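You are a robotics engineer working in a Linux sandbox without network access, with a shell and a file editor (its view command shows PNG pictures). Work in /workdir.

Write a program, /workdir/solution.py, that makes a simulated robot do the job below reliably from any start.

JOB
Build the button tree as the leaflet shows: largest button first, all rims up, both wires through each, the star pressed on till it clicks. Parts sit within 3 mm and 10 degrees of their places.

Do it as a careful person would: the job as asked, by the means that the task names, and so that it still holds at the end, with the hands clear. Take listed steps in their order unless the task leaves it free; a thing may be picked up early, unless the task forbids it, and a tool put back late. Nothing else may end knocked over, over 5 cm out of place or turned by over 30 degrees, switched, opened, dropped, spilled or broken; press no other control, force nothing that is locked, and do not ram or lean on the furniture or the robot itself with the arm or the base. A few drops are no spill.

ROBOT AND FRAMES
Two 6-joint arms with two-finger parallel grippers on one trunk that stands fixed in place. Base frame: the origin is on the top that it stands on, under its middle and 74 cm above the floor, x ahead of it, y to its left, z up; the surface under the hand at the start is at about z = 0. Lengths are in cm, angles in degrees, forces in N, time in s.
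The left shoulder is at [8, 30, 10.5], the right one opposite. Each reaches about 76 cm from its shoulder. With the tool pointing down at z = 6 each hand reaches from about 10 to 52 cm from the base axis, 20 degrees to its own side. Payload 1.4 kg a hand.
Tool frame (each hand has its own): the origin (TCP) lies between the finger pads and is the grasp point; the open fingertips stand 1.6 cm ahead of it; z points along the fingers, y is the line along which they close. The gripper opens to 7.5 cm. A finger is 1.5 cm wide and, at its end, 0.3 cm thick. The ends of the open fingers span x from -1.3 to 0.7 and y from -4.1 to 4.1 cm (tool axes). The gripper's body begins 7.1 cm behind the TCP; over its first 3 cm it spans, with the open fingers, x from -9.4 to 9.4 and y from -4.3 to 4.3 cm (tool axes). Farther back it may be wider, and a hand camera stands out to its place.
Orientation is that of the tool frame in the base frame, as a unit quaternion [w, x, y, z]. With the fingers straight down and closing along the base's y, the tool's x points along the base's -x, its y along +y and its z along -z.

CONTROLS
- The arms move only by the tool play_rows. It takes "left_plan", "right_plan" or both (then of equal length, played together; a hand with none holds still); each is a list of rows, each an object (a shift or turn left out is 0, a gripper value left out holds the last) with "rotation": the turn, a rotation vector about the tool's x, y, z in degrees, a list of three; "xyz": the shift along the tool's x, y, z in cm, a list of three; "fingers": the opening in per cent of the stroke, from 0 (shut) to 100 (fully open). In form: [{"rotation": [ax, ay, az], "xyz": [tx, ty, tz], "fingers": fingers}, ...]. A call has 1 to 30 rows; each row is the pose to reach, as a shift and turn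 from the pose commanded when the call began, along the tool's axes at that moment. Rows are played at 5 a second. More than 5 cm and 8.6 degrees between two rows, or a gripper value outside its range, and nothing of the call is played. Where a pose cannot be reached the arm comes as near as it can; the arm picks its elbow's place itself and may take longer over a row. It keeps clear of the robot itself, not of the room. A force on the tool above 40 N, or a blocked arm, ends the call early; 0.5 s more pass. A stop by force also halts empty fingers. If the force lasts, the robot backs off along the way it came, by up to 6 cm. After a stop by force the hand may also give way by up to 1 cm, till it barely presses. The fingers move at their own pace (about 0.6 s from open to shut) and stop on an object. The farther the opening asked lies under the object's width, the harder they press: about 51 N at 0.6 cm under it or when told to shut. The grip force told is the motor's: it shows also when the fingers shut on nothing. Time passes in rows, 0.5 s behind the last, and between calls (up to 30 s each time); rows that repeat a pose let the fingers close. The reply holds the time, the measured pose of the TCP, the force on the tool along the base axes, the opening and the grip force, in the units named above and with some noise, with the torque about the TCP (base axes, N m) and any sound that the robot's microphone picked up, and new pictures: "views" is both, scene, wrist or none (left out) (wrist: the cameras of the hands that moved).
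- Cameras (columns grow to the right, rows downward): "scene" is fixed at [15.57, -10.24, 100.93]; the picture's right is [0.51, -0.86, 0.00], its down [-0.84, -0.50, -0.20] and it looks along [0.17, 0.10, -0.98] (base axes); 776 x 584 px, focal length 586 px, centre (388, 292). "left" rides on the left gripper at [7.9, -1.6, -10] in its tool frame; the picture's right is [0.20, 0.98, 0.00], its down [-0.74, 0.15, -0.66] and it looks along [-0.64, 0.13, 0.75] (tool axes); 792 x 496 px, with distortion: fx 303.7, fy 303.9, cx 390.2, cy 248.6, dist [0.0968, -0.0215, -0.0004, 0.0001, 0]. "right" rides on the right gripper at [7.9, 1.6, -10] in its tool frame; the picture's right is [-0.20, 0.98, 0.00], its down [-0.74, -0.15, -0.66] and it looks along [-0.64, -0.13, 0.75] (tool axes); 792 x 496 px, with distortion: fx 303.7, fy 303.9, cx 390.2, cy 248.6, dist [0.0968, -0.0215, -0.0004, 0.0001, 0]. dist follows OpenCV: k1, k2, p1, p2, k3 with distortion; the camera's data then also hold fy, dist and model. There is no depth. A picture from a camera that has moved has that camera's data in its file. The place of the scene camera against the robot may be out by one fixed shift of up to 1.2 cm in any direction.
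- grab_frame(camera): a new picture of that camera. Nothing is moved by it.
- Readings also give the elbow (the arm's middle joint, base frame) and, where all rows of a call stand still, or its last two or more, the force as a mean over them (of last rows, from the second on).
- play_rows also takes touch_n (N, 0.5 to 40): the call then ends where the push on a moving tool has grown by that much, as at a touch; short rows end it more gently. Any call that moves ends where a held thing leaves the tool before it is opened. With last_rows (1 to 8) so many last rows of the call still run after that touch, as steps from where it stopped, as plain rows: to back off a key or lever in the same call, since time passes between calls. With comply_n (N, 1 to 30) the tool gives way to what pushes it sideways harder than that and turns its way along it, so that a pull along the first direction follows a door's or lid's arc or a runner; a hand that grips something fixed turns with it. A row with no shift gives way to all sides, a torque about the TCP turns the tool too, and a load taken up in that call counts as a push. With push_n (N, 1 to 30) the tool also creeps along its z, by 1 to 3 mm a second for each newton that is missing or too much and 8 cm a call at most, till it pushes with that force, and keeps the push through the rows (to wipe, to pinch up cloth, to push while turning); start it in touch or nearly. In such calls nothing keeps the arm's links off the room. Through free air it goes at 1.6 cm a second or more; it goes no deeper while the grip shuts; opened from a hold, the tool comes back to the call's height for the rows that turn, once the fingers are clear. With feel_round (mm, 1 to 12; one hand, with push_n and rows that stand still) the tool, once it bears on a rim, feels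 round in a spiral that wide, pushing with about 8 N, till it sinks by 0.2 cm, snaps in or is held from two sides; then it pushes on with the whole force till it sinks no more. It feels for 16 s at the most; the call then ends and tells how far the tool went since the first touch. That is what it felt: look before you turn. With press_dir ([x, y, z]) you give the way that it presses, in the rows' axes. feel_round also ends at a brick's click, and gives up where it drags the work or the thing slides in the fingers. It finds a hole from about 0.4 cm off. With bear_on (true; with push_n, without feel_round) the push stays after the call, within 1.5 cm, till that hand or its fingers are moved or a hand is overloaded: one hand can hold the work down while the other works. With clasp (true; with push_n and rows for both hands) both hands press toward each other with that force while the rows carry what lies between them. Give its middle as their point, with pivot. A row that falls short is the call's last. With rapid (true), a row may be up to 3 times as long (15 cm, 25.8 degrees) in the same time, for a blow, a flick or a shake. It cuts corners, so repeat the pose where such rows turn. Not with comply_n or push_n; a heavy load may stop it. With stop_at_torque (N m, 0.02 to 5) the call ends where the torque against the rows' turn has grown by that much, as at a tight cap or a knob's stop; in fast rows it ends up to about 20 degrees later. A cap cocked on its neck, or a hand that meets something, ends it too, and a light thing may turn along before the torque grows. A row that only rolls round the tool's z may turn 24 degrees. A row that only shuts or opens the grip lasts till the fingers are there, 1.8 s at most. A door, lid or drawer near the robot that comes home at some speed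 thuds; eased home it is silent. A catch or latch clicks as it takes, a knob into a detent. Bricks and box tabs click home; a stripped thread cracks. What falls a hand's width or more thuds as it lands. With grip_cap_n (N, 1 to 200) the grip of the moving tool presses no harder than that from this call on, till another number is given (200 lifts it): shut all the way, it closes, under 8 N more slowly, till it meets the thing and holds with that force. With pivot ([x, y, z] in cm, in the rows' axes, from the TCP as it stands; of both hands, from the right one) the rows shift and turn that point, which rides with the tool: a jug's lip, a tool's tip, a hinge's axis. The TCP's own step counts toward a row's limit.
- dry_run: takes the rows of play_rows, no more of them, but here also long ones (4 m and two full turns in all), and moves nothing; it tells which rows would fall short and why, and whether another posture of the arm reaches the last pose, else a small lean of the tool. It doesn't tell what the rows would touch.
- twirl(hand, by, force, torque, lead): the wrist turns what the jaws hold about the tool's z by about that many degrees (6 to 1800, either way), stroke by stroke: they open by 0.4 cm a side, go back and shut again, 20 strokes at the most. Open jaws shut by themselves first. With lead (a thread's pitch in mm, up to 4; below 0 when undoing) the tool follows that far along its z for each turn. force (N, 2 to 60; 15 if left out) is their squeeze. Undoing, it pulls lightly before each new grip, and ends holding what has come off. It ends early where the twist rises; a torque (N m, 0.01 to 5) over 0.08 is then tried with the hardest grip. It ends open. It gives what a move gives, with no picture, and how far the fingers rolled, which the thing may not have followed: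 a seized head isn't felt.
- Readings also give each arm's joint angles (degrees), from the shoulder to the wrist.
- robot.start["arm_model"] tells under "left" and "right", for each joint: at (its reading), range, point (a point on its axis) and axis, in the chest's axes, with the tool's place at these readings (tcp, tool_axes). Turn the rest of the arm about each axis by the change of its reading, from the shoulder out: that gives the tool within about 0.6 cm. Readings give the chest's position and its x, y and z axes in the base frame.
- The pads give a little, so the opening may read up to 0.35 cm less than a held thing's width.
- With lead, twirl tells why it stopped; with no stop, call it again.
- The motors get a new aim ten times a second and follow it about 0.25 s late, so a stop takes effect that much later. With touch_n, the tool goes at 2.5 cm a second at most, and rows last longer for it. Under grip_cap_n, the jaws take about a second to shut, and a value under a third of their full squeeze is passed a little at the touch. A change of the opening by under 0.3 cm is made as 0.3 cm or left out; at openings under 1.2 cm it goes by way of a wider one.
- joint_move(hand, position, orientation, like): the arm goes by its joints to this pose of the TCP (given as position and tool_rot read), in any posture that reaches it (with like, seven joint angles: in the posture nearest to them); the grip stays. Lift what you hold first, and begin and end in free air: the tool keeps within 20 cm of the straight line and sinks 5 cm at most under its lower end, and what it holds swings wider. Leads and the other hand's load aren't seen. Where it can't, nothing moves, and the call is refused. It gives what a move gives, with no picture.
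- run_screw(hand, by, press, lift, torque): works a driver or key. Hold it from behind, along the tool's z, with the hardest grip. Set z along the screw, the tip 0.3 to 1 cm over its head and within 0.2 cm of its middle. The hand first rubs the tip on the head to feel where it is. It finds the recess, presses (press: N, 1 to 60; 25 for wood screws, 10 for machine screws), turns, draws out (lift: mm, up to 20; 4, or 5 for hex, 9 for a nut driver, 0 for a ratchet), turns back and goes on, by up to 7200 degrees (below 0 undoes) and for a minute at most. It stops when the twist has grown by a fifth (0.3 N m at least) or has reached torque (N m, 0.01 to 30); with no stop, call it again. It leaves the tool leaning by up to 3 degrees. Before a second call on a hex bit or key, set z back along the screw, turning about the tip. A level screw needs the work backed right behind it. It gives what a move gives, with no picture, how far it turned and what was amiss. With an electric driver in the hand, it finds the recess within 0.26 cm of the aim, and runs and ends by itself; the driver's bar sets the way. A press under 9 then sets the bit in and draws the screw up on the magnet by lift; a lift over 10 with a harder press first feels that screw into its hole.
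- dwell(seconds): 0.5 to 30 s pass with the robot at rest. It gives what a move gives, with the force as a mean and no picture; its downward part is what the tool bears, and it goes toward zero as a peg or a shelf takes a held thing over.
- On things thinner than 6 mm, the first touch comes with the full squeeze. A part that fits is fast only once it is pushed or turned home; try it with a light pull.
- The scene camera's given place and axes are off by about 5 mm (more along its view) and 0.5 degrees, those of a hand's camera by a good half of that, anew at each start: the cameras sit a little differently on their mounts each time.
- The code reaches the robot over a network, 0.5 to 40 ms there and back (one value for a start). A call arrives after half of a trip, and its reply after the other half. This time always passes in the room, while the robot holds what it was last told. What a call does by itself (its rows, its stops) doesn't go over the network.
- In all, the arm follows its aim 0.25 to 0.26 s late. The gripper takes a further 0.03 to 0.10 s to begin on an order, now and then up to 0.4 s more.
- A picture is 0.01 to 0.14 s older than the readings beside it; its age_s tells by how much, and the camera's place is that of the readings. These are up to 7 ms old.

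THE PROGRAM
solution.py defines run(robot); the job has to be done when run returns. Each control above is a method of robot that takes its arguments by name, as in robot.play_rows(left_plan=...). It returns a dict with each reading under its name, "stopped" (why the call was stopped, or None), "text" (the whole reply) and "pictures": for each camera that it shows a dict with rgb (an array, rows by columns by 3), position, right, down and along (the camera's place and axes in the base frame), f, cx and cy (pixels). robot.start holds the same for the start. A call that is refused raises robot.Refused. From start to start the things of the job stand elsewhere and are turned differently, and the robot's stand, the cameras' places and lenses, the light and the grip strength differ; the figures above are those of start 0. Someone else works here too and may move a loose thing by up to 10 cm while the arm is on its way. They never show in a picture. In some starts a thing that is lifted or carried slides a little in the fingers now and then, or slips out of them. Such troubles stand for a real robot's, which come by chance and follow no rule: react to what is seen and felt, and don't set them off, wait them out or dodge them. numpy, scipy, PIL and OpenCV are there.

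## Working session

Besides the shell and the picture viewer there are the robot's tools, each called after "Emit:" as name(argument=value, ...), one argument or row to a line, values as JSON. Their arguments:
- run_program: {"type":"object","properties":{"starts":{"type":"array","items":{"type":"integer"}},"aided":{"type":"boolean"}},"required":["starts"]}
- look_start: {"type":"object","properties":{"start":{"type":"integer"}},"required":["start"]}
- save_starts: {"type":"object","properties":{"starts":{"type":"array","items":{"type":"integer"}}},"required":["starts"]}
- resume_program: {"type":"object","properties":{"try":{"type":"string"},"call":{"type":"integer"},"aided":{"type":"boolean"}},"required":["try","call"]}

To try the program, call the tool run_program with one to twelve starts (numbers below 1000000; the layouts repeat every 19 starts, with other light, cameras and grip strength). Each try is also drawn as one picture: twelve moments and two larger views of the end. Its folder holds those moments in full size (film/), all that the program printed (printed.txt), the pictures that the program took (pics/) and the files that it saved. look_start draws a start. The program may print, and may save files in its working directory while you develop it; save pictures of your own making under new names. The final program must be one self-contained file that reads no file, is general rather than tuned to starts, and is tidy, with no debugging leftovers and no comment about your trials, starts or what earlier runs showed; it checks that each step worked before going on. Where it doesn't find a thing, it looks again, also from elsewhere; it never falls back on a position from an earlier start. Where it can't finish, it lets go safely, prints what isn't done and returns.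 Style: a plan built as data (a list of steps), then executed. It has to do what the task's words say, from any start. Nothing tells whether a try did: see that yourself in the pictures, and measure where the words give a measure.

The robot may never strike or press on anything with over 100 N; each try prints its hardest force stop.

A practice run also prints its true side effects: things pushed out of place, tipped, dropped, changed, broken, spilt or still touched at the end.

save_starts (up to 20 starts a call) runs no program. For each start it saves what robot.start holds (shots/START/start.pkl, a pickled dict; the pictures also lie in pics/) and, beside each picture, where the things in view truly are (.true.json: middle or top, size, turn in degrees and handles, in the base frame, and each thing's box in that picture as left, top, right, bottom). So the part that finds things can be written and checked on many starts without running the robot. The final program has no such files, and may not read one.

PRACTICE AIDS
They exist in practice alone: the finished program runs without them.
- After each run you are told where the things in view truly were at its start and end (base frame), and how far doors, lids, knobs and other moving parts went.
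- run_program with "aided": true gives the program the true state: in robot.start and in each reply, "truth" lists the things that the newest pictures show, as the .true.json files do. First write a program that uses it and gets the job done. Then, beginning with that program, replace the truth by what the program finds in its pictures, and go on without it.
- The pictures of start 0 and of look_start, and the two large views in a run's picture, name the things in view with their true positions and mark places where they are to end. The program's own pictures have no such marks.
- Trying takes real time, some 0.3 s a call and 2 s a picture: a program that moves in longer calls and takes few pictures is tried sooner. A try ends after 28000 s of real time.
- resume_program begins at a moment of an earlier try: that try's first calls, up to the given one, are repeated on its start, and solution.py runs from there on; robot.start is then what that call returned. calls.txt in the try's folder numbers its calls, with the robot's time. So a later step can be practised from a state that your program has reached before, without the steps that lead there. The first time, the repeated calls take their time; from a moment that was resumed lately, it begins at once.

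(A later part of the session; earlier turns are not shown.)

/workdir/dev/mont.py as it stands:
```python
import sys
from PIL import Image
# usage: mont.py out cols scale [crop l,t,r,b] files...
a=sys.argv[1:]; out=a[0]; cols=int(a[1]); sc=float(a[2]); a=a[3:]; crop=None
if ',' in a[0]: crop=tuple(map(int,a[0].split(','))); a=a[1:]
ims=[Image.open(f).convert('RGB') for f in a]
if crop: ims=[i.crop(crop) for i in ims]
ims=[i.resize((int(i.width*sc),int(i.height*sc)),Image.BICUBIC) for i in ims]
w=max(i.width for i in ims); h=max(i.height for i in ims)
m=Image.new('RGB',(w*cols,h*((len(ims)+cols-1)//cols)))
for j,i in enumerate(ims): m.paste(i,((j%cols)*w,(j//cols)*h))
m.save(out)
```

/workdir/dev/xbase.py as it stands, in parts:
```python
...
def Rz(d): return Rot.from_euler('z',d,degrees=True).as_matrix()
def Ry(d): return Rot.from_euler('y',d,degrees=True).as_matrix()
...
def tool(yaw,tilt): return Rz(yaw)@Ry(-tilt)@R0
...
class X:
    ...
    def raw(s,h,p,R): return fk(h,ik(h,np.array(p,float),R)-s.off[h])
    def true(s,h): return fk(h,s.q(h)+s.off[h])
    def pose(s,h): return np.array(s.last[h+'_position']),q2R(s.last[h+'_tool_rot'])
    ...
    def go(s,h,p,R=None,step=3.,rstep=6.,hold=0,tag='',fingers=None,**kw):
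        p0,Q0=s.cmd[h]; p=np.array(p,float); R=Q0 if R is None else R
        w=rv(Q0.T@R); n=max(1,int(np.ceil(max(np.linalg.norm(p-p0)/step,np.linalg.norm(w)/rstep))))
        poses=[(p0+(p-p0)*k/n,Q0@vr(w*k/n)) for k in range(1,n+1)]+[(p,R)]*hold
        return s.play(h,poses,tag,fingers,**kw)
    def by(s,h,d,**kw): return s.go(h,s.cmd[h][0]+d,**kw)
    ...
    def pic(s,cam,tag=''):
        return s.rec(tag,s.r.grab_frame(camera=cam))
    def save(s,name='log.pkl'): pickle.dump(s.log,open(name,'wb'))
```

View /tmp/m.png

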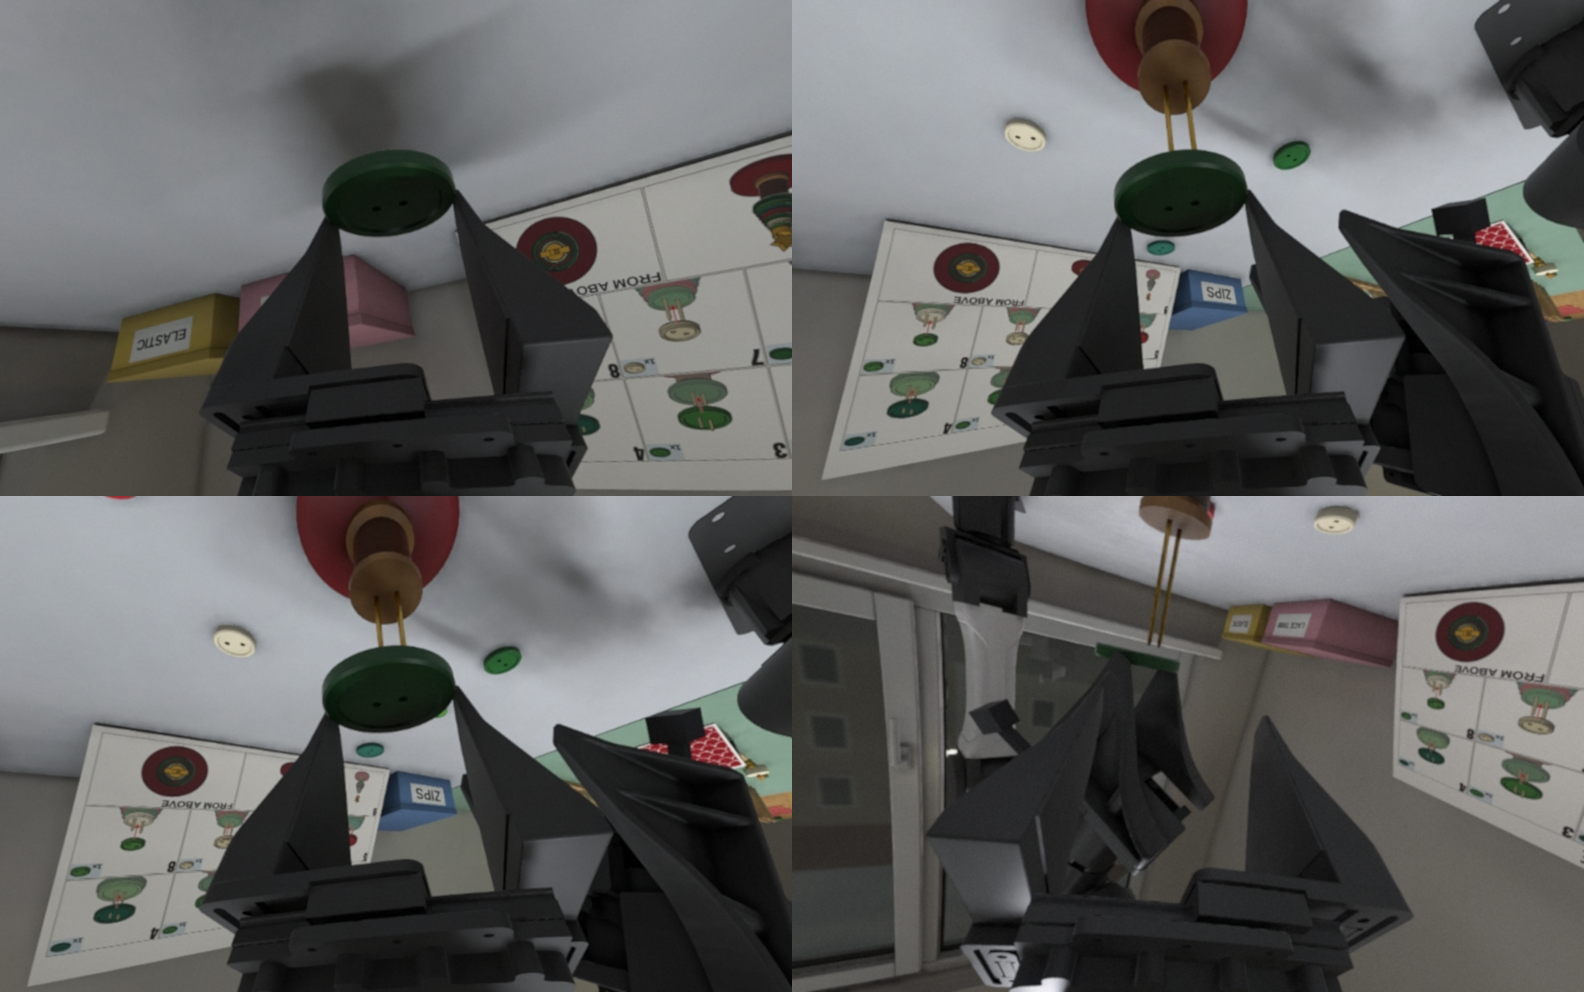

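```bash
cd /workdir; cat dev/e3.py; echo ------; cat dev/e4.py | head -80; cat runs/005_start0/say.txt | head -50
```

```text
def run(robot):
    x=X(robot); x.off['right']=np.array([-1.7,0.7,-0.2,2.2,-1.6,-1.1]); x.off['left']=np.array([-.3,1.5,-1,3,1.8,-2.2])
    def to(h,p,R,tag,q=True,**kw):
        p1,R1=x.raw(h,p,R); say('margin',margin(h,p1,R1))
        return (x.goq if q else x.go)(h,p1,R1,tag=tag,**kw)
    def fix(h,p,R,tag,**kw):
        pt,Rt=x.true(h); c,C=x.cmd[h]
        return x.go(h,c+p-pt,R@Rt.T@C,tag=tag,**kw)
    st=np.array([20.7,1.7,0]); b=np.array([37.4,-15,.4]); h='right'
    yaw_st=138-90; R=tool(80-90+0,25); tip=lambda R:R@[0,0,1.2]
    to(h,b+[0,0,8]-tip(R),R,'pre',views='wrist')
    to(h,b+[0,0,2]-tip(R),R,'pre2',q=False,fingers=95); fix(h,b+[0,0,2]-tip(R),R,'fix',views='wrist')
    o=x.by(h,np.array([0,0,-3.]),step=.3,touch_n=4,tag='touch',views='wrist'); say('true',x.true(h)[0],o['text'])
    x.by(h,np.array([0,0,.1]),tag='ease')
    o=x.by(h,np.zeros(3),fingers=0,tag='grip',views='wrist'); say(x.truth[5.8],x.true(h)[0])
    x.by(h,np.array([0,0,6.]),tag='lift',views='wrist'); say(x.truth[5.8],x.true(h)[0])
    to(h,[35,-12,20],tool(20,25),'up')
    R=tool(yaw_st,25); u=Rz(yaw_st)@[1,0,0]
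    ya=-75; Ro=tool(ya,68); camp=st+[0,0,13.5]-Rz(ya)@[21,0,0]
    to('left',[30,25,20],tool(-10,40),'l0')
    to('left',camp-Ro@[7.9,-1.6,-10],Ro,'obs',views='both',fingers=100)
    for z in (19,17,15.5,14.5):
        p=st+[0,0,z]-tip(R); to(h,p,R,f'over{z}',q=z==19); fix(h,p,R,f'over{z}',views='wrist'); x.pic('left',f'obs{z}'); say(x.truth[5.8],x.true(h)[0])
    to(h,st+[0,0,20],R,'up',q=False)
    to(h,st+[0,0,22],tool(yaw_st,25)@Rx(0),'up',q=False)
    to(h,st+[0,0,17]+Rz(ya)@[-5,0,0],Rz(ya)@Ry(50)@Rz(-ya)@tool(yaw_st,25),'under',views='both'); x.pic('left','under')
    x.save()
------
def run(robot):
    x=X(robot); x.off['right']=np.array([-1.7,0.7,-0.2,2.2,-1.6,-1.1]); x.off['left']=np.array([-.3,1.5,-1,3,1.8,-2.2])
    def to(h,p,R,tag,q=True,**kw):
        p1,R1=x.raw(h,p,R); say('margin',margin(h,p1,R1))
        return (x.goq if q else x.go)(h,p1,R1,tag=tag,**kw)
    def fix(h,p,R,tag,**kw):
        pt,Rt=x.true(h); c,C=x.cmd[h]
        return x.go(h,c+p-pt,R@Rt.T@C,tag=tag,**kw)
    def camto(h,c,yaw,tilt,tag,**kw):
        R=tool(yaw,tilt); return to(h,np.array(c)-R@[7.9,1.6*SG[h],-10],R,tag,**kw)
    st=np.array([20.7,1.7,0]); h='right'
    to(h,[33,-10,18],tool(35,20),'p0')
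    q0=ik(h,*x.cmd[h]); stairs=[]
    for j in range(6):
        a=(.15,.2,.2,.35,.35,.35)[j]
        for k in (1,2,3,4,5,4,3,2,1,0,-1,-2,-3,-2,-1,0):
            q=q0.copy(); q[j]+=k*a; x.play(h,[fk(h,q)],tag='stair'); stairs.append((j,k*a,ik(h,*x.pose(h))-q0))
    pickle.dump(stairs,open('stairs.pkl','wb'))
    # finger side views
    to('left',[32,22,20],tool(-10,40),'l0')
    camto('left',[36,14,17],-90,60,'lview')
    to(h,[36,-7,15],tool(0,20),'f0',fingers=0); x.pic('left','fingers0'); x.pic('right','fingers0')
    to(h,[36,-7,15],tool(0,20),'f1',fingers=50); x.pic('left','fingers50'); x.pic('right','fingers50')
    to(h,[36,-7,15],tool(90,20),'f2',fingers=50); x.pic('left','fingers50b')
    to(h,[33,-12,20],tool(20,20),'f3',fingers=100)
    to('left',[30,20,22],tool(-40,40),'l0')
    camto('left',st+Rz(-75)@[-22,0,7],-75,52,'side',views='wrist')
    camto('left',st+Rz(-75)@[-21,0,14],-75,45,'side2',views='wrist')
    camto('left',st+Rz(-75)@[-23,0,13.5],-75,66,'obs',views='wrist')
    # star
    ax=Rz(54)@Ry(13)@[1,0,0]; foot=np.array([12.2,-15.6,.9])-1.45*ax; R=tool(54,-25); tip=R@[-.1,0,.8]
    to(h,[20,-14,16],tool(54,-5),'s0',fingers=60)
    to(h,foot-tip+[0,0,7],R,'s1'); fix(h,foot-tip+[0,0,7],R,'s1',views='both')
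    to(h,foot-tip+[0,0,2],R,'s2',q=False); fix(h,foot-tip+[0,0,2],R,'s2',views='wrist')
    x.by(h,np.array([0,0,-2.]),step=.4,touch_n=5,tag='down',views='wrist')
    x.by(h,np.zeros(3),fingers=0,tag='grip',views='wrist'); say(x.truth['tree star'],x.true(h))
    x.by(h,np.array([2,2,7.]),tag='lift',views='wrist'); say(x.truth['tree star'],x.true(h))
    to(h,[26,-12,18],tool(50,10),'up',views='wrist')
    to(h,[24,-6,20],tool(50,50),'up2',views='wrist')
    R=tool(48,78)
    for z in (18,15.5,14.6):
        p=st+[0,0,z]-R@[-.1,0,.8]; to(h,p,R,f'over{z}',q=z==18); fix(h,p,R,f'over{z}',views='both'); x.pic('left',f'obs{z}'); say(x.truth['tree star'],x.true(h))
    x.save()
margin 41.579198048965495
pre right at [ 36.54 -14.04   9.8 ] err [-0.84 -0.14 -0.25] [-0.81  2.57  2.07] F [2.7, 1.8, 0.6] w 7.5 0.1 t 1.6
margin 55.25707766999359
pre2 right at [ 36.63 -14.05   4.15] err [-0.8  -0.17  0.1 ] [-0.7  1.6  0.8] F [0.2, 0.4, 0.4] w 7.11 0.0 t 2.5
fix right at [ 37.73 -13.69   4.03] err [-0.49 -0.    0.11] [-0.26  0.61  0.68] F [-0.1, 0.2, 0.7] w 7.11 0.1 t 3.2
   ! ["stopped in row 8 (right hand): the force on the tool changed by as much as was asked; the commanded pose now lies on the row's line, as far along as the tool got"]
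STOP stopped in row 8 (right hand): the force on the tool changed by as much as was asked; the commanded pose now lies on the row's line, as far along as the tool got
touch right at [ 37.95 -13.79   2.39] err [-0.27 -0.1   1.47] [-0.33  0.4   0.43] F [-1.2, -0.2, 5.1] w 7.11 0.1 t 5.3
true [ 37.41 -14.88   1.8 ] t: 5.3
left_position: [39.98, 29.68, 11.44]
left_tool_rot: [0.004, -0.004, 1.0, -0.004]
left_wrist_force: [0.1, 0.4, 0.3]
left_wrist_torque: [-0.04, -0.02, 0.02]
left_width: 7.5
left_grasp_force: 0.1
left_joint angles: [0.2, 24.5, 0.0, 76.9, 78.0, 89.5, 0.7]
left_elbow: [19.01, 29.91, 34.5]
right_position: [37.95, -13.79, 2.39]
right_tool_rot: [0.252, 0.089, 0.964, -0.008]
right_wrist_force: [-1.2, -0.2, 5.1]
right_wrist_torque: [-0.17, 0.06, -0.06]
right_width: 7.11
right_grasp_force: 0.1
right_joint angles: [30.7, 9.5, 0.0, 119.4, 27.3, 107.4, 37.7]
right_elbow: [11.52, -26.7, 36.5]
right joints allow a turn about the tool's z of: [80.0, -160.0]
chest position: [-0.0, 0.0, 10.5]
chest axes: [[1.0, 0.0, 0.0001], [0.0, 1.0, 0.0], [-0.0001, 0.0, 1.0]]
stopped in row 8 (right hand): the force on the tool changed by as much as was asked; the commanded pose now lies on the row's line, as far along as the tool got
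ease right at [ 37.95 -13.77   2.42] err [ 0.    0.02 -0.07] [0. 0. 0.] F [-1.2, -0.3, -0.9] w 7.11 0.1 t 6.0
grip right at [ 37.97 -13.81   2.41] err [ 0.02 -0.02 -0.08] [0. 0. 0.] F [0.6, 0.0, 0.7] w 5.6 51.0 t 7.4
{'name': 'coat button', 'centre': [37.5, -14.4, 0.4], 'size': [5.8, 5.8, 0.8], 'yaw': 80.0, 'tilt': 0, 'foot_top_z': [0.0, 0.8]} [ 37.46 -14.86   1.85]
lift right at [ 38.44 -13.49   8.44] err [ 0.49  0.3  -0.05] [ 0.84 -1.27 -0.01] F [1.1, -0.3, -1.2] w 5.6 51.2 t 8.3
{'name': 'coat button', 'centre': [38.1, -14.1, 6.3], 'size': [5.8, 5.8, 0.8], 'yaw': 80.0, 'tilt': 1, 'foot_top_z': [5.8, 6.8]} [ 37.97 -14.54   7.78]
margin 22.684723910047467
up right at [ 36.07 -10.8   20.36] err [ 0.79  0.24 -0.2 ] [ 0.78 -1.08 -1.77] F [0.2, -0.1, -1.4] w 5.6 51.0 t 9.8
margin 36.17012909102547
l0 left at [29.81 24.1  20.29] err [-0.62  0.04 -0.34] [ 0.49  1.91 -0.55] F [0.3, 0.0, 1.4] w 7.5 0.1 t 11.5
margin 27.8347595021296
obs left at [19.63 10.34 17.3 ] err [ 0.06  0.28 -0.59] [0.88 1.77 1.71] F [0.7, 1.0, 0.7] w 7.5 0.0 t 14.1
margin 21.651418339309558
over19 right at [20.22  2.3  20.69] err [0.17 0.01 0.03] [0.29 0.19 0.64] F [-0.6, -0.8, -1.1] w 5.6 51.0 t 15.8
over19 right at [19.96  2.33 20.76] err [0.06 0.04 0.11] [0.42 0.16 0.97] F [-0.8, -1.8, -2.3] w 5.6 50.7 t 16.6
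{'name': 'coat button', 'centre': [20.0, 0.8, 18.4], 'size': [5.8, 5.8, 0.8], 'yaw': 139.0, 'tilt': 2, 'foot_top_z': [17.9, 19.0]} [20.28  1.34 20.16]
margin 26.421998087535655
over17 right at [19.97  1.79 18.47] err [-0.09 -0.51 -0.19] [-1.49  0.28 -0.2 ] F [0.9, 3.0, 1.6] w 5.6 50.8 t 17.3
over17 right at [20.28  2.53 18.61] err [ 0.11 -0.27 -0.17] [-0.95  0.14 -0.43] F [0.8, 3.0, 0.8] w 5.6 50.6 t 18.0
{'name': 'coat button', 'centre': [20.2, 1.0, 16.2], 'size': [5.8, 5.8, 0.8], 'yaw': 138.0, 'tilt': 2, 'foot_top_z': [15.7, 16.7]} [20.55  1.53 18.02]
margin 29.916566302689112
over15.5 right at [20.07  1.95 16.99] err [ 0.01 -0.36 -0.17] [-0.82  0.34 -0.4 ] F [-0.1, 1.6, 1.2] w 5.6 50.6 t 18.8
```

```bash
cd /workdir/dev; cat > e6.py <<'EOF'
def run(robot):
    x=X(robot); x.off['right']=np.array([-1.7,0.7,-0.2,2.2,-1.6,-1.1]); x.off['left']=np.array([-.3,1.5,-1,3,1.8,-2.2])
    def to(h,p,R,tag,q=True,**kw):
        p1,R1=x.raw(h,p,R)
        return (x.goq if q else x.go)(h,p1,R1,tag=tag,**kw)
    def fix(h,p,R,tag,**kw):
        pt,Rt=x.true(h); c,C=x.cmd[h]
        return x.go(h,c+p-pt,R@Rt.T@C,tag=tag,**kw)
    def T(k): t=x.truth[k]; return np.array(t['centre']),t['yaw'],t['tilt']
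    b=np.array([37.4,-15,.4])+[0,-.4,0]; h='right'
    yaw_st=138-90; R=tool(80-90+0,25); tip=lambda R:R@[0,0,1.2]
    to(h,b+[0,0,8]-tip(R),R,'pre')
    to(h,b+[0,0,2]-tip(R),R,'pre2',q=False,fingers=95); fix(h,b+[0,0,2]-tip(R),R,'fix')
    o=x.by(h,np.array([0,0,-3.]),step=.3,touch_n=4,tag='touch')
    x.by(h,np.array([0,0,.1]),tag='ease')
    o=x.by(h,np.zeros(3),fingers=0,tag='grip',views='wrist'); print('grip',T(5.8))
    o=x.by(h,np.array([0,0,6.]),tag='lift'); print('no picture:', 'truth' in o, T(5.8))
    to(h,[35,-12,20],tool(20,25),'up')
    R=tool(yaw_st,25); st=np.array([20.7,1.7,0])
    to(h,st+[0,0,17]-tip(R),R,'over',views='wrist')
    u=Rz(yaw_st)@[1,0,0]; v=Rz(yaw_st)@[0,1,0]
    for du,dv,dy in ((0,0,0),(.15,0,0),(.25,0,0),(0,.15,0),(0,.25,0),(0,0,10),(.35,0,0),(0,0,0)):
        for z in (15.2,14.7,14.3,13.9,13.6):
            s,sy,_=T('tree stand'); c,cy,ct=T(5.8); g=np.r_[s[:2],z]+du*u+dv*v; e=(sy+dy-cy+90)%180-90
            p,Q=x.cmd[h]; x.go(h,p+(g-c)*[.8,.8,1],Rz(e*.8)@Q,tag='servo',views='wrist')
        s,sy,_=T('tree stand'); c,cy,ct=T(5.8); print('try',du,dv,dy,'rel',np.array([(c-s)@u,(c-s)@v]),'z',c[2],'dyaw',cy-sy,'tilt',ct)
        for k in range(3):
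            o=x.by(h,np.array([0,0,-.6]),step=.15,tag='down',views='wrist',hold=2)
            s2,sy2,st2=T('tree stand'); c,cy,ct=T(5.8); print('    rel',np.array([(c-s2)@u,(c-s2)@v]),'z',c[2],'dyaw',cy-sy2,'tilt',ct,'stand',(s2-s)[:2],st2,'F',o[h+'_wrist_force'],'lag',x.pose(h)[0]-x.cmd[h][0])
        if (du,dv,dy)==(0,0,0) and k==2 and 'again' in locals(): break
        again=1
        x.by(h,np.array([0,0,4.]),step=.5,tag='up',views='wrist')
    for k in range(5):
        o=x.by(h,np.array([0,0,-1.]),step=.25,tag='down',views='wrist',hold=2)
        s2,sy2,st2=T('tree stand'); c,cy,ct=T(5.8); print('    rel',np.array([(c-s2)@u,(c-s2)@v]),'z',c[2],'dyaw',cy-sy2,'tilt',ct,'stand',(s2-s)[:2],st2,'F',o[h+'_wrist_force'],'lag',x.pose(h)[0]-x.cmd[h][0])
    x.by(h,np.zeros(3),fingers=90,tag='open',views='wrist'); print(T(5.8),T('tree stand'))
    x.by(h,np.array([0,0,4.])-3*u,tag='up',views='both'); print(T(5.8),T('tree stand'))
    x.save()
EOF
cat xbase.py e6.py > ../solution.py
```

```text
(no output)
```

Emit:
run_program(
  starts=[0],
  aided=true,
)

```text
start 0: the program ran to its end; ended at 110 s after 87 calls; force stops 0; side effects: none; picture: runs/008_start0/film.png
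truly, at the start (base frame, cm): tree stand middle [20.7, 1.7, 6.4], turned 138.0 degrees; coat button middle [37.4, -15.0, 0.4], turned 80.0 degrees; coat button middle [38.2, 12.8, 0.4], turned -137.0 degrees; coat button middle [49.8, 20.4, 0.4], turned -172.0 degrees; coat button middle [25.8, -11.7, 0.4], turned 49.0 degrees; coat button middle [24.1, 20.3, 0.4], turned -93.0 degrees; coat button middle [35.5, -3.4, 0.4], turned 117.0 degrees; coat button middle [35.0, 21.6, 0.4], turned 11.0 degrees; tree star middle [12.2, -15.6, 0.9], turned 144.0 degrees; stock box middle [66.5, -32.5, 4.1], turned -90.0 degrees; stock box middle [66.5, 39.5, 4.1], turned -90.0 degrees; leaflet middle [66.3, 8.5, 13.3], turned -88.0 degrees; stock box middle [66.5, -52.5, 4.1], turned -90.0 degrees
truly, at the end (base frame, cm): tree stand middle [20.8, 1.7, 6.4], turned 138.0 degrees; coat button middle [9.4, 17.4, 2.9], turned 154.0 degrees; coat button middle [38.2, 12.8, 0.4], turned -137.0 degrees; coat button middle [49.8, 20.4, 0.4], turned -172.0 degrees; coat button middle [25.8, -11.7, 0.4], turned 49.0 degrees; coat button middle [24.1, 20.3, 0.4], turned -93.0 degrees; coat button middle [35.5, -3.4, 0.4], turned 117.0 degrees; coat button middle [35.0, 21.6, 0.4], turned 11.0 degrees; tree star middle [12.2, -15.6, 0.9], turned 144.0 degrees; stock box middle [66.5, 39.5, 4.1], turned -90.0 degrees; leaflet middle [66.3, 8.5, 13.3], turned -88.0 degrees
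.15 0 rel [ 4.04 18.98] z 2.9 dyaw 16.0 tilt 90
    rel [ 4.04 18.98] z 2.9 dyaw 16.0 tilt 90 stand [0. 0.] 0 F [1.9, 1.5, 2.2] lag [-0.3  -0.27 -0.03]
    rel [ 4.04 18.98] z 2.9 dyaw 16.0 tilt 90 stand [0. 0.] 0 F [1.5, 1.2, 2.2] lag [-0.29 -0.24 -0.03]
    rel [ 4.04 18.98] z 2.9 dyaw 16.0 tilt 90 stand [0. 0.] 0 F [1.4, 1.8, 3.2] lag [-0.31 -0.22 -0.07]
try 0 0.25 0 rel [ 4.04 18.98] z 2.9 dyaw 16.0 tilt 90
    rel [ 4.04 18.98] z 2.9 dyaw 16.0 tilt 90 stand [0. 0.] 0 F [-0.1, 0.2, -1.9] lag [-0.38 -0.08  0.  ]
    rel [ 4.04 18.98] z 2.9 dyaw 16.0 tilt 90 stand [0. 0.] 0 F [1.1, 0.4, 3.4] lag [-0.37 -0.05  0.12]
    rel [ 4.04 18.98] z 2.9 dyaw 16.0 tilt 90 stand [0. 0.] 0 F [1.3, 1.3, 2.5] lag [-0.41 -0.06  0.13]
try 0 0 10 rel [ 4.04 18.98] z 2.9 dyaw 16.0 tilt 90
    rel [ 4.04 18.98] z 2.9 dyaw 16.0 tilt 90 stand [0. 0.] 0 F [2.0, 2.1, 2.4] lag [-0.07 -0.15 -0.17]
    rel [ 4.04 18.98] z 2.9 dyaw 16.0 tilt 90 stand [0. 0.] 0 F [1.5, 1.8, 3.0] lag [-0.02 -0.18 -0.18]
    rel [ 4.04 18.98] z 2.9 dyaw 16.0 tilt 90 stand [0. 0.] 0 F [0.9, 1.5, 2.6] lag [-0.02 -0.09 -0.25]
try 0.35 0 0 rel [ 4.04 18.98] z 2.9 dyaw 16.0 tilt 90
    rel [ 4.04 18.98] z 2.9 dyaw 16.0 tilt 90 stand [0. 0.] 0 F [1.3, 1.9, 2.4] lag [-0.29 -0.24 -0.19]
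    rel [ 4.04 18.98] z 2.9 dyaw 16.0 tilt 90 stand [0. 0.] 0 F [1.4, 1.5, 2.9] lag [-0.24 -0.24 -0.26]
    rel [ 4.04 18.98] z 2.9 dyaw 16.0 tilt 90 stand [0. 0.] 0 F [-0.1, 1.2, 0.7] lag [-0.25 -0.3  -0.25]
try 0 0 0 rel [ 4.04 18.98] z 2.9 dyaw 16.0 tilt 90
    rel [ 4.04 18.98] z 2.9 dyaw 16.0 tilt 90 stand [0. 0.] 0 F [1.5, 0.7, 1.6] lag [-0.39 -0.11 -0.27]
    rel [ 4.04 18.98] z 2.9 dyaw 16.0 tilt 90 stand [0. 0.] 0 F [1.8, 0.5, 2.5] lag [-0.45 -0.19 -0.26]
    rel [ 4.04 18.98] z 2.9 dyaw 16.0 tilt 90 stand [0. 0.] 0 F [0.9, 1.0, 3.3] lag [-0.34 -0.16 -0.2 ]
    rel [ 4.04 18.98] z 2.9 dyaw 16.0 tilt 90 stand [0. 0.] 0 F [0.6, 0.9, 1.7] lag [-0.36 -0.13 -0.22]
    rel [ 4.04 18.98] z 2.9 dyaw 16.0 tilt 90 stand [0. 0.] 0 F [3.4, 1.1, 2.9] lag [-0.43 -0.18 -0.16]
    rel [ 4.04 18.98] z 2.9 dyaw 16.0 tilt 90 stand [0. 0.] 0 F [2.2, 1.2, 2.0] lag [-0.5  -0.13 -0.25]
    rel [ 4.04 18.98] z 2.9 dyaw 16.0 tilt 90 stand [0. 0.] 0 F [1.6, 0.4, 1.9] lag [-0.45 -0.11 -0.14]
    rel [ 4.04 18.98] z 2.9 dyaw 16.0 tilt 90 stand [0. 0.] 0 F [1.4, 0.4, 0.7] lag [-0.47 -0.18 -0.17]
(array([ 9.4, 17.4,  2.9]), 154.0, 90) (array([20.8,  1.7,  6.4]), 138.0, 0)
(array([ 9.4, 17.4,  2.9]), 154.0, 90) (array([20.8,  1.7,  6.4]), 138.0, 0)
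```

```bash
cd /workdir; head -14 runs/008_start0/printed.txt; head -30 runs/008_start0/say.txt
```

```text
grip (array([ 37.5, -14.7,   0.4]), 81.0, 0)
no picture: True (array([ 38.1, -14.3,   6.3]), 81.0, 2)
try 0 0 0 rel [ 0.07 -0.07] z 13.6 dyaw -1.0 tilt 3
    rel [ 0.07 -0.07] z 13.0 dyaw 0.0 tilt 2 stand [0. 0.] 0 F [0.4, 2.8, 0.5] lag [ 0.19  0.04 -0.32]
    rel [ 0.14 -0.01] z 12.5 dyaw 0.0 tilt 2 stand [0. 0.] 0 F [1.1, 2.5, 1.2] lag [ 0.18  0.11 -0.2 ]
    rel [ 0.14 -0.01] z 11.9 dyaw 0.0 tilt 2 stand [0. 0.] 0 F [0.6, 2.3, 0.0] lag [ 0.15  0.13 -0.27]
try 0.15 0 0 rel [ 0.14 -0.01] z 13.5 dyaw 0.0 tilt 2
    rel [ 0.14 -0.01] z 12.9 dyaw 0.0 tilt 2 stand [0. 0.] 0 F [-0.7, -0.4, 1.2] lag [ 0.01 -0.06 -0.12]
    rel [ 0.14 -0.01] z 12.2 dyaw 0.0 tilt 2 stand [0. 0.] 0 F [0.3, 1.2, 0.4] lag [ 0.04 -0.07 -0.2 ]
    rel [ 0.14 -0.01] z 11.6 dyaw 0.0 tilt 2 stand [0. 0.] 0 F [-1.1, -0.4, 1.6] lag [ 0.05 -0.09 -0.18]
try 0.25 0 0 rel [ 0.28 -0.01] z 13.7 dyaw 0.0 tilt 2
    rel [ 0.28 -0.01] z 13.3 dyaw 0.0 tilt 2 stand [0. 0.] 0 F [-0.1, 0.1, 8.5] lag [ 0.09 -0.05  0.07]
    rel [ 0.42 -0.02] z 13.1 dyaw -1.0 tilt 32 stand [0. 0.] 0 F [-0.2, -0.9, 5.7] lag [0.27 0.24 0.24]
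    rel [ 1.62 -0.16] z 9.1 dyaw -1.0 tilt 87 stand [0.1 0. ] 0 F [0.8, 0.6, 0.6] lag [0. 0. 0.]
pre right at [ 36.57 -14.5    9.82] err [-0.82 -0.18 -0.23] [-0.78  2.57  2.07] F [2.7, 1.6, 0.5] w 7.5 0.1 t 1.6
pre2 right at [ 36.6  -14.49   4.15] err [-0.84 -0.2   0.1 ] [-0.64  1.6   0.7 ] F [0.0, 0.2, 1.9] w 7.11 0.1 t 2.5
fix right at [ 37.71 -14.1    3.91] err [-0.57 -0.03 -0.01] [-0.46  1.15  0.78] F [-3.1, -1.6, -0.4] w 7.11 0.0 t 3.1
   ! ["stopped in row 8 (right hand): the force on the tool changed by as much as was asked; the commanded pose now lies on the row's line, as far along as the tool got"]
STOP stopped in row 8 (right hand): the force on the tool changed by as much as was asked; the commanded pose now lies on the row's line, as far along as the tool got
touch right at [ 38.07 -14.18   2.39] err [-0.21 -0.11  1.47] [-0.07  0.51  0.41] F [-0.5, 1.0, 3.4] w 7.11 0.0 t 5.2
ease right at [ 38.14 -14.11   2.47] err [ 0.07  0.07 -0.02] [ 0.02 -0.11 -0.11] F [-2.0, -2.0, -0.2] w 7.11 0.3 t 6.0
grip right at [ 38.16 -14.16   2.47] err [ 0.09  0.02 -0.02] [-0.09 -0.1  -0.14] F [-1.2, 0.3, 2.3] w 5.52 51.4 t 7.3
lift right at [ 38.71 -13.72   8.4 ] err [ 0.64  0.46 -0.09] [ 0.91 -1.75  0.01] F [-0.2, -0.1, -0.1] w 5.52 51.5 t 8.3
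up right at [ 36.07 -10.62  20.42] err [ 0.79  0.42 -0.14] [ 0.99 -1.75 -2.11] F [-0.7, 0.3, -0.7] w 5.52 50.6 t 9.8
over right at [20.04  2.3  18.3 ] err [-0.02 -0.   -0.36] [-0.47  0.03  0.28] F [0.3, 2.3, 0.6] w 5.52 50.7 t 11.5
servo right at [20.67  3.05 17.72] err [-0.11 -0.13 -0.24] [-0.83 -0.24  0.72] F [-1.2, -2.1, -2.0] w 5.52 51.3 t 12.2
servo right at [20.9   3.46 17.2 ] err [-0.12 -0.04 -0.16] [-0.62 -0.17  0.56] F [-0.4, -0.2, 1.2] w 5.52 50.8 t 12.9
servo right at [21.02  3.53 16.6 ] err [ 0.    0.03 -0.16] [-0.48 -0.35  0.33] F [0.1, 0.9, 0.6] w 5.52 50.7 t 13.7
servo right at [21.08  3.45 16.15] err [ 0.14  0.03 -0.31] [-0.48 -0.36 -0.47] F [0.4, 2.9, 0.7] w 5.52 50.4 t 14.5
servo right at [20.96  3.41 15.99] err [ 0.18 -0.01 -0.37] [-0.43 -0.25 -1.09] F [1.4, 3.1, 0.7] w 5.52 51.1 t 15.2
down right at [20.97  3.46 15.44] err [ 0.19  0.04 -0.32] [-0.26 -0.17 -0.93] F [0.4, 2.8, 0.5] w 5.52 50.5 t 16.9
down right at [20.96  3.53 14.96] err [ 0.18  0.11 -0.2 ] [-0.12 -0.27 -0.77] F [1.1, 2.5, 1.2] w 5.52 50.7 t 18.6
down right at [20.93  3.55 14.29] err [ 0.15  0.13 -0.27] [-0.21 -0.27 -0.95] F [0.6, 2.3, 0.0] w 5.52 50.7 t 20.3
up right at [21.03  3.88 18.45] err [ 0.25  0.46 -0.11] [ 1.05 -0.66 -0.66] F [-1.5, -2.8, -1.8] w 5.52 50.8 t 22.6
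servo right at [20.71  3.06 17.47] err [ 0.01 -0.05 -0.29] [-0.54  0.07 -0.72] F [-0.1, 2.5, 1.5] w 5.52 51.1 t 23.4
servo right at [20.87  3.49 17.28] err [ 0.01 -0.03 -0.08] [-0.12 -0.27 -0.77] F [-0.2, -1.0, -0.4] w 5.52 50.9 t 24.1
servo right at [20.97  3.5  16.58] err [ 0.03 -0.11 -0.18] [-0.18 -0.14 -0.81] F [0.2, 0.9, 0.7] w 5.52 50.6 t 24.8
servo right at [20.96  3.57 16.45] err [ 0.02 -0.05 -0.01] [-0.13 -0.24 -0.82] F [0.1, 0.4, 0.7] w 5.52 50.9 t 25.5
servo right at [20.94  3.57 15.89] err [-0.   -0.06 -0.07] [-0.19 -0.18 -0.66] F [-0.3, 0.6, 1.5] w 5.52 51.5 t 26.2
down right at [20.95  3.57 15.24] err [ 0.01 -0.06 -0.12] [-0.33 -0.08 -0.82] F [-0.7, -0.4, 1.2] w 5.52 50.9 t 27.9
down right at [20.98  3.56 14.56] err [ 0.04 -0.07 -0.2 ] [-0.43 -0.13 -0.85] F [0.3, 1.2, 0.4] w 5.52 50.7 t 29.7
down right at [20.99  3.54 13.98] err [ 0.05 -0.09 -0.18] [-0.47 -0.02 -0.84] F [-1.1, -0.4, 1.6] w 5.52 50.5 t 31.4
up right at [21.19  4.13 17.99] err [ 0.25  0.5  -0.17] [ 0.83 -0.52 -0.56] F [-0.8, -2.8, -1.9] w 5.52 50.6 t 33.7
servo right at [20.92  3.37 17.46] err [ 0.09  0.15 -0.3 ] [-0.33 -0.08 -0.82] F [0.8, 2.0, 0.8] w 5.52 50.8 t 34.4
```

View /workdir/runs/008_start0/film.png

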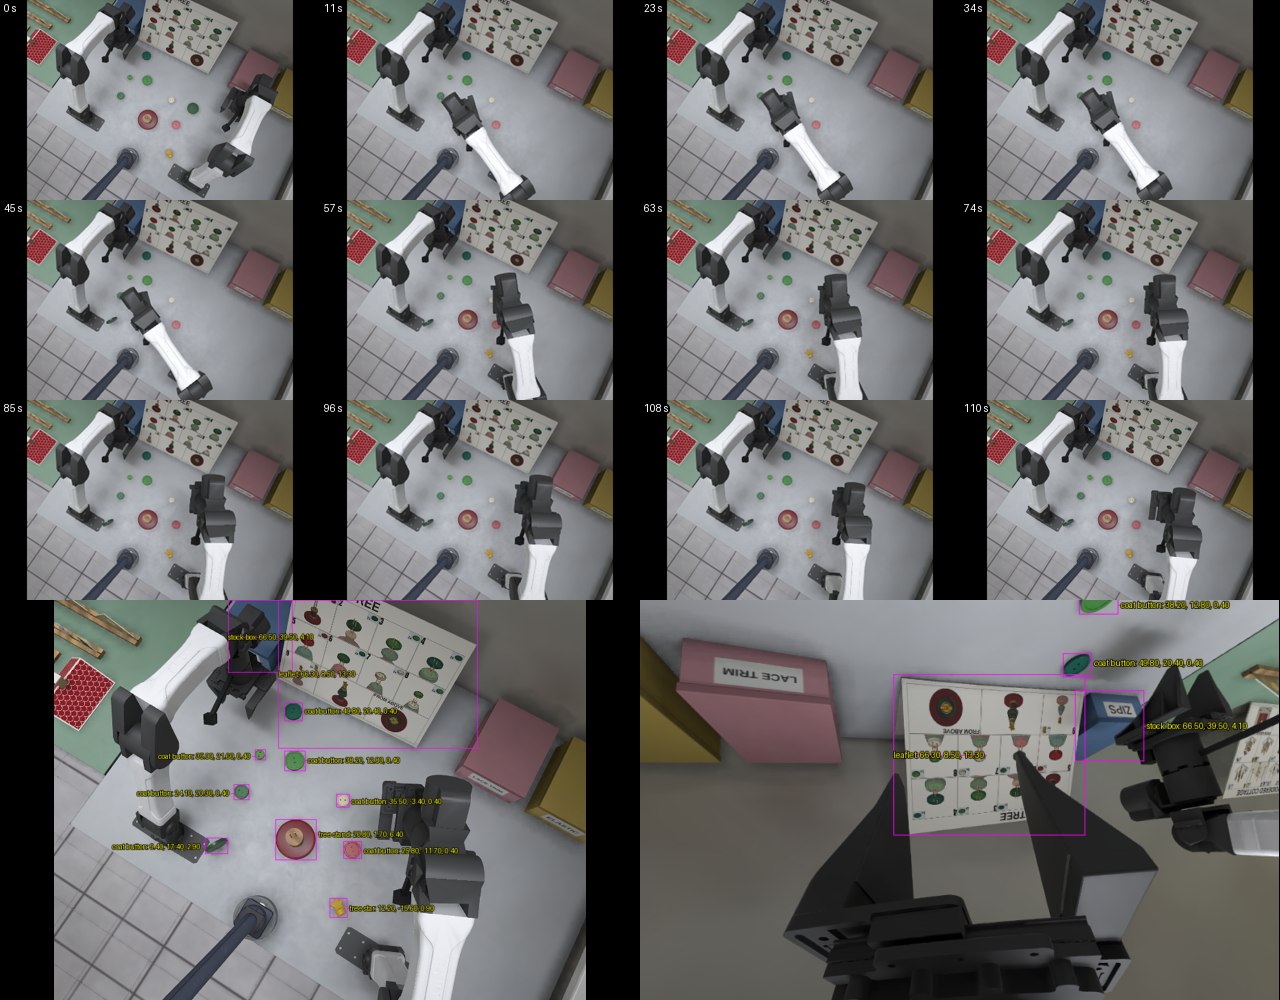

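```bash
cd /workdir
python dev/mont.py /tmp/m.png 3 2 270,100,530,300 runs/006_start0/pics/130_right.png runs/006_start0/pics/132_right.png runs/006_start0/pics/133_right.png runs/006_start0/pics/134_right.png runs/006_start0/pics/135_right.png runs/006_start0/pics/146_right.png; tail -22 runs/006_start0/say.txt | cut -c1-220
```

```text
margin 11.199142280078377
up right at [ 25.94 -10.98  17.97] err [-0.33  0.17 -0.28] [-0.46  0.54 -0.62] F [1.2, 1.1, -1.4] w 2.32 51.0 t 99.2
margin 52.53329135559788
up2 right at [23.63 -5.55 20.47] err [-0.26 -0.3  -0.36] [-1.57  0.17  0.77] F [0.8, -0.4, 1.3] w 2.32 51.5 t 101.0
margin 27.234296896859888
over18 right at [19.24  1.38 18.  ] err [-0.33 -0.1  -1.13] [-4.05  0.08  1.92] F [-0.2, 1.2, 0.3] w 2.32 51.0 t 102.3
over18 right at [19.7   1.71 19.88] err [-0.21  0.05 -0.4 ] [-2.01 -0.56  0.9 ] F [-0.4, -1.9, 0.1] w 2.32 50.9 t 103.0
{'name': 'tree star', 'centre': [20.9, 1.7, 19.9], 'size': [3.6, 2.4, 4.4], 'yaw': 127.0, 'tilt': 2, 'foot_top_z': [17.5, 22.2]} (array([20.33,  1.37, 18.82]), array([[-0.13, -0.73,  0.67],
       [-0.12,  0.68,  0.72],
       [-0.99,  0.01, -0.17]]))
margin 22.297906944947528
over15.5 right at [19.55  1.39 16.52] err [-0.02 -0.11 -0.11] [-0.87 -0.15 -0.46] F [-0.9, 0.0, 0.4] w 2.32 50.8 t 104.0
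over15.5 right at [19.62  1.48 16.61] err [ 0.02 -0.15 -0.12] [-0.85 -0.08 -0.13] F [0.3, 1.7, 1.4] w 2.32 50.5 t 104.7
{'name': 'tree star', 'centre': [20.6, 1.5, 16.5], 'size': [3.6, 2.4, 4.4], 'yaw': 129.0, 'tilt': 3, 'foot_top_z': [14.1, 18.8]} (array([20.21,  1.08, 15.53]), array([[-0.14, -0.75,  0.65],
       [-0.16,  0.67,  0.73],
       [-0.98, -0.  , -0.21]]))
margin 20.606718067474105
over14.6 right at [19.43  1.49 15.49] err [-0.14 -0.01 -0.24] [-0.78  0.26  0.6 ] F [0.3, 0.2, 1.1] w 2.3 51.0 t 105.5
over14.6 right at [19.59  1.56 15.76] err [-0.12  0.02 -0.22] [-0.63  0.03  0.46] F [0.5, -0.8, 1.7] w 2.3 51.6 t 106.2
{'name': 'tree star', 'centre': [20.8, 1.5, 15.7], 'size': [3.6, 2.4, 4.4], 'yaw': 128.0, 'tilt': 3, 'foot_top_z': [13.4, 18.0]} (array([20.14,  1.2 , 14.74]), array([[-0.14, -0.74,  0.66],
       [-0.15,  0.67,  0.73],
       [-0.98,  0.  , -0.2 ]]))
```

View /tmp/m.png

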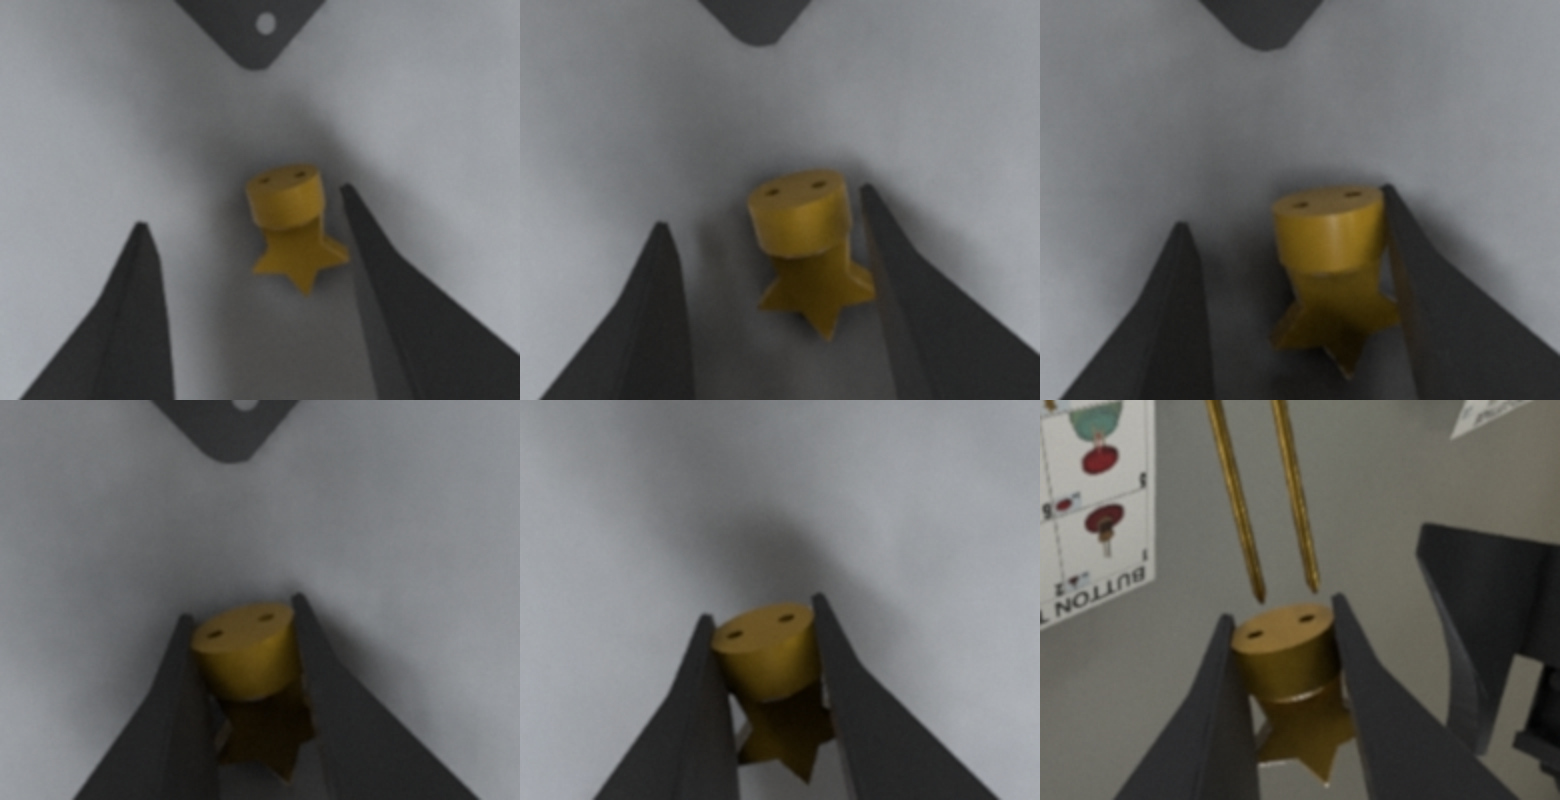

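```bash
cd /workdir; grep -n -A14 "^s2 " runs/006_start0/say.txt | cut -c1-200 | head -24
cd dev; cat > e7.py <<'EOF'
def run(robot):
    x=X(robot); x.off['right']=np.array([-1.7,0.7,-0.2,2.2,-1.6,-1.1]); x.off['left']=np.array([-.3,1.5,-1,3,1.8,-2.2])
    def to(h,p,R,tag,q=True,**kw):
        p1,R1=x.raw(h,p,R)
        return (x.goq if q else x.go)(h,p1,R1,tag=tag,**kw)
    def fix(h,p,R,tag,**kw):
        pt,Rt=x.true(h); c,C=x.cmd[h]
        return x.go(h,c+p-pt,R@Rt.T@C,tag=tag,**kw)
    def T(k): t=x.truth[k]; return np.array(t['centre']),t['yaw'],t['tilt']
    h='right'; S='tree star'
    ax=Rz(54)@Ry(13)@[1,0,0]; foot=np.array([12.2,-15.6,.9])-1.45*ax+Rz(54)@[0,.9,0]; R=tool(54,-20); tip=R@[-.1,0,.8]
    to(h,[20,-14,16],tool(54,-5),'s0',fingers=70)
    to(h,foot-tip+[0,0,7],R,'s1'); fix(h,foot-tip+[0,0,7],R,'s1')
    to(h,foot-tip+[0,0,2],R,'s2',q=False); fix(h,foot-tip+[0,0,2],R,'s2',views='wrist')
    x.by(h,np.array([0,0,-2.]),step=.4,touch_n=5,tag='down',views='wrist'); print(T(S))
    x.by(h,np.zeros(3),fingers=0,tag='grip',views='wrist'); print(T(S))
    x.by(h,np.array([2,2,7.]),tag='lift',views='wrist'); print(T(S))
    to(h,[26,-12,18],tool(50,10),'up')
    to(h,[24,-6,20],tool(50,50),'up2')
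    R=tool(48,83); st=np.array([20.7,1.7,0]); u=Rz(48)@[1,0,0]; v=Rz(48)@[0,1,0]
    to(h,st+[0,0,18]-R@[-.1,0,.8],R,'over',views='wrist'); print(T(S))
    for z in (17.6,17.1,16.7,16.3,16,15.7,15.5):
        s,sy,_=T('tree stand'); c,cy,ct=T(S); g=np.r_[s[:2],z]; e=(sy-cy+90)%180-90
        p,Q=x.cmd[h]; d=(g-c)*[.8,.8,1]; x.go(h,p+d+Q@[0,0,.8]-Rz(e*.8)@Q@[0,0,.8],Rz(e*.8)@Q,tag='servo')
    o=x.by(h,np.zeros(3),views='wrist')
    for k in range(22):
        s2,sy2,st2=T('tree stand'); c,cy,ct=T(S); print('  rel',np.array([(c-s2)@u,(c-s2)@v]),'z',c[2],'dy',cy-sy2,'tilt',ct,'stand',(s2-s)[:2],st2,'F',o[h+'_wrist_force'],'lag',x.pose(h)[0]-x.cmd[h][0],[l for l in o['text'].split('\n') if 'ound' in l or 'click' in l])
        if o[h+'_wrist_force'][2]>32 or ct>15 or 'click' in o['text']: break
        o=x.by(h,np.array([0,0,-.25 if k<8 else -.4]),step=.13,tag='down',hold=2,views='wrist' if k%4==3 else None)
    x.pic(h); x.by(h,np.array([0,0,1.])*(x.pose(h)[0]-x.cmd[h][0]),tag='ease')
    x.by(h,np.zeros(3),fingers=80,tag='open',views='wrist'); print(T(S),T('tree stand'))
    x.by(h,np.array([0,0,2.])-5*u,tag='up',views='both'); print(T(S),T('tree stand'))
    x.save()
EOF
cat xbase.py e7.py > ../solution.py
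```

```text
125:s2 right at [ 11.56 -16.24   3.96] err [-0.22 -0.35  0.39] [-0.97  0.23 -0.65] F [0.8, -0.2, 0.1] w 4.51 0.0 t 93.0
126:s2 right at [ 11.94 -15.78   3.4 ] err [-0.07 -0.19  0.26] [-0.46  0.09 -0.63] F [-0.7, -0.5, 0.3] w 4.51 0.2 t 93.8
127-   ! ["stopped in row 5 (right hand): the force on the tool changed by as much as was asked; the commanded pose now lies on the row's line, as far along as the tool got"]
128-STOP stopped in row 5 (right hand): the force on the tool changed by as much as was asked; the commanded pose now lies on the row's line, as far along as the tool got
129-down right at [ 11.7  -15.81   1.61] err [-0.31 -0.22  0.47] [-0.78  0.99 -0.53] F [-0.3, -0.4, 1.1] w 4.51 0.1 t 95.7
130-grip right at [ 11.58 -16.     1.8 ] err [-0.12 -0.19  0.19] [-0.67  0.31  0.07] F [-1.3, -1.8, 0.0] w 2.32 51.5 t 96.6
131-{'name': 'tree star', 'centre': [12.7, -15.9, 0.9], 'size': [3.6, 2.4, 4.4], 'yaw': 151.0, 'tilt': 104, 'foot_top_z': [-1.1, 2.9]} (array([ 11.3 , -16.66,   2.26]), array([[-0.52, -0.81, -0.27],
132-       [-0.73,  0.59, -0.35],
133-       [ 0.44,  0.01, -0.9 ]]))
134-lift right at [ 14.   -13.32   8.04] err [ 0.3   0.49 -0.57] [ 1.18 -1.03 -0.74] F [-1.0, -0.7, -0.8] w 2.32 51.0 t 97.7
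135-{'name': 'tree star', 'centre': [15.1, -13.1, 7.1], 'size': [3.6, 2.4, 4.4], 'yaw': 149.0, 'tilt': 102, 'foot_top_z': [5.2, 9.1]} (array([ 13.81, -14.  ,   8.4 ]), array([[-0.54, -0.8 , -0.25],
136-       [-0.74,  0.6 , -0.32],
137-       [ 0.4 ,  0.01, -0.92]]))
138-margin 11.199142280078377
139-up right at [ 25.94 -10.98  17.97] err [-0.33  0.17 -0.28] [-0.46  0.54 -0.62] F [1.2, 1.1, -1.4] w 2.32 51.0 t 99.2
140-margin 52.53329135559788
```

```bash
cd /workdir/dev; sed -i 's/Rz(54)@\[0,.9,0\]/Rz(54)@[0,.65,0]/' e7.py; cat xbase.py e7.py > ../solution.py
```

```text
(no output)
```

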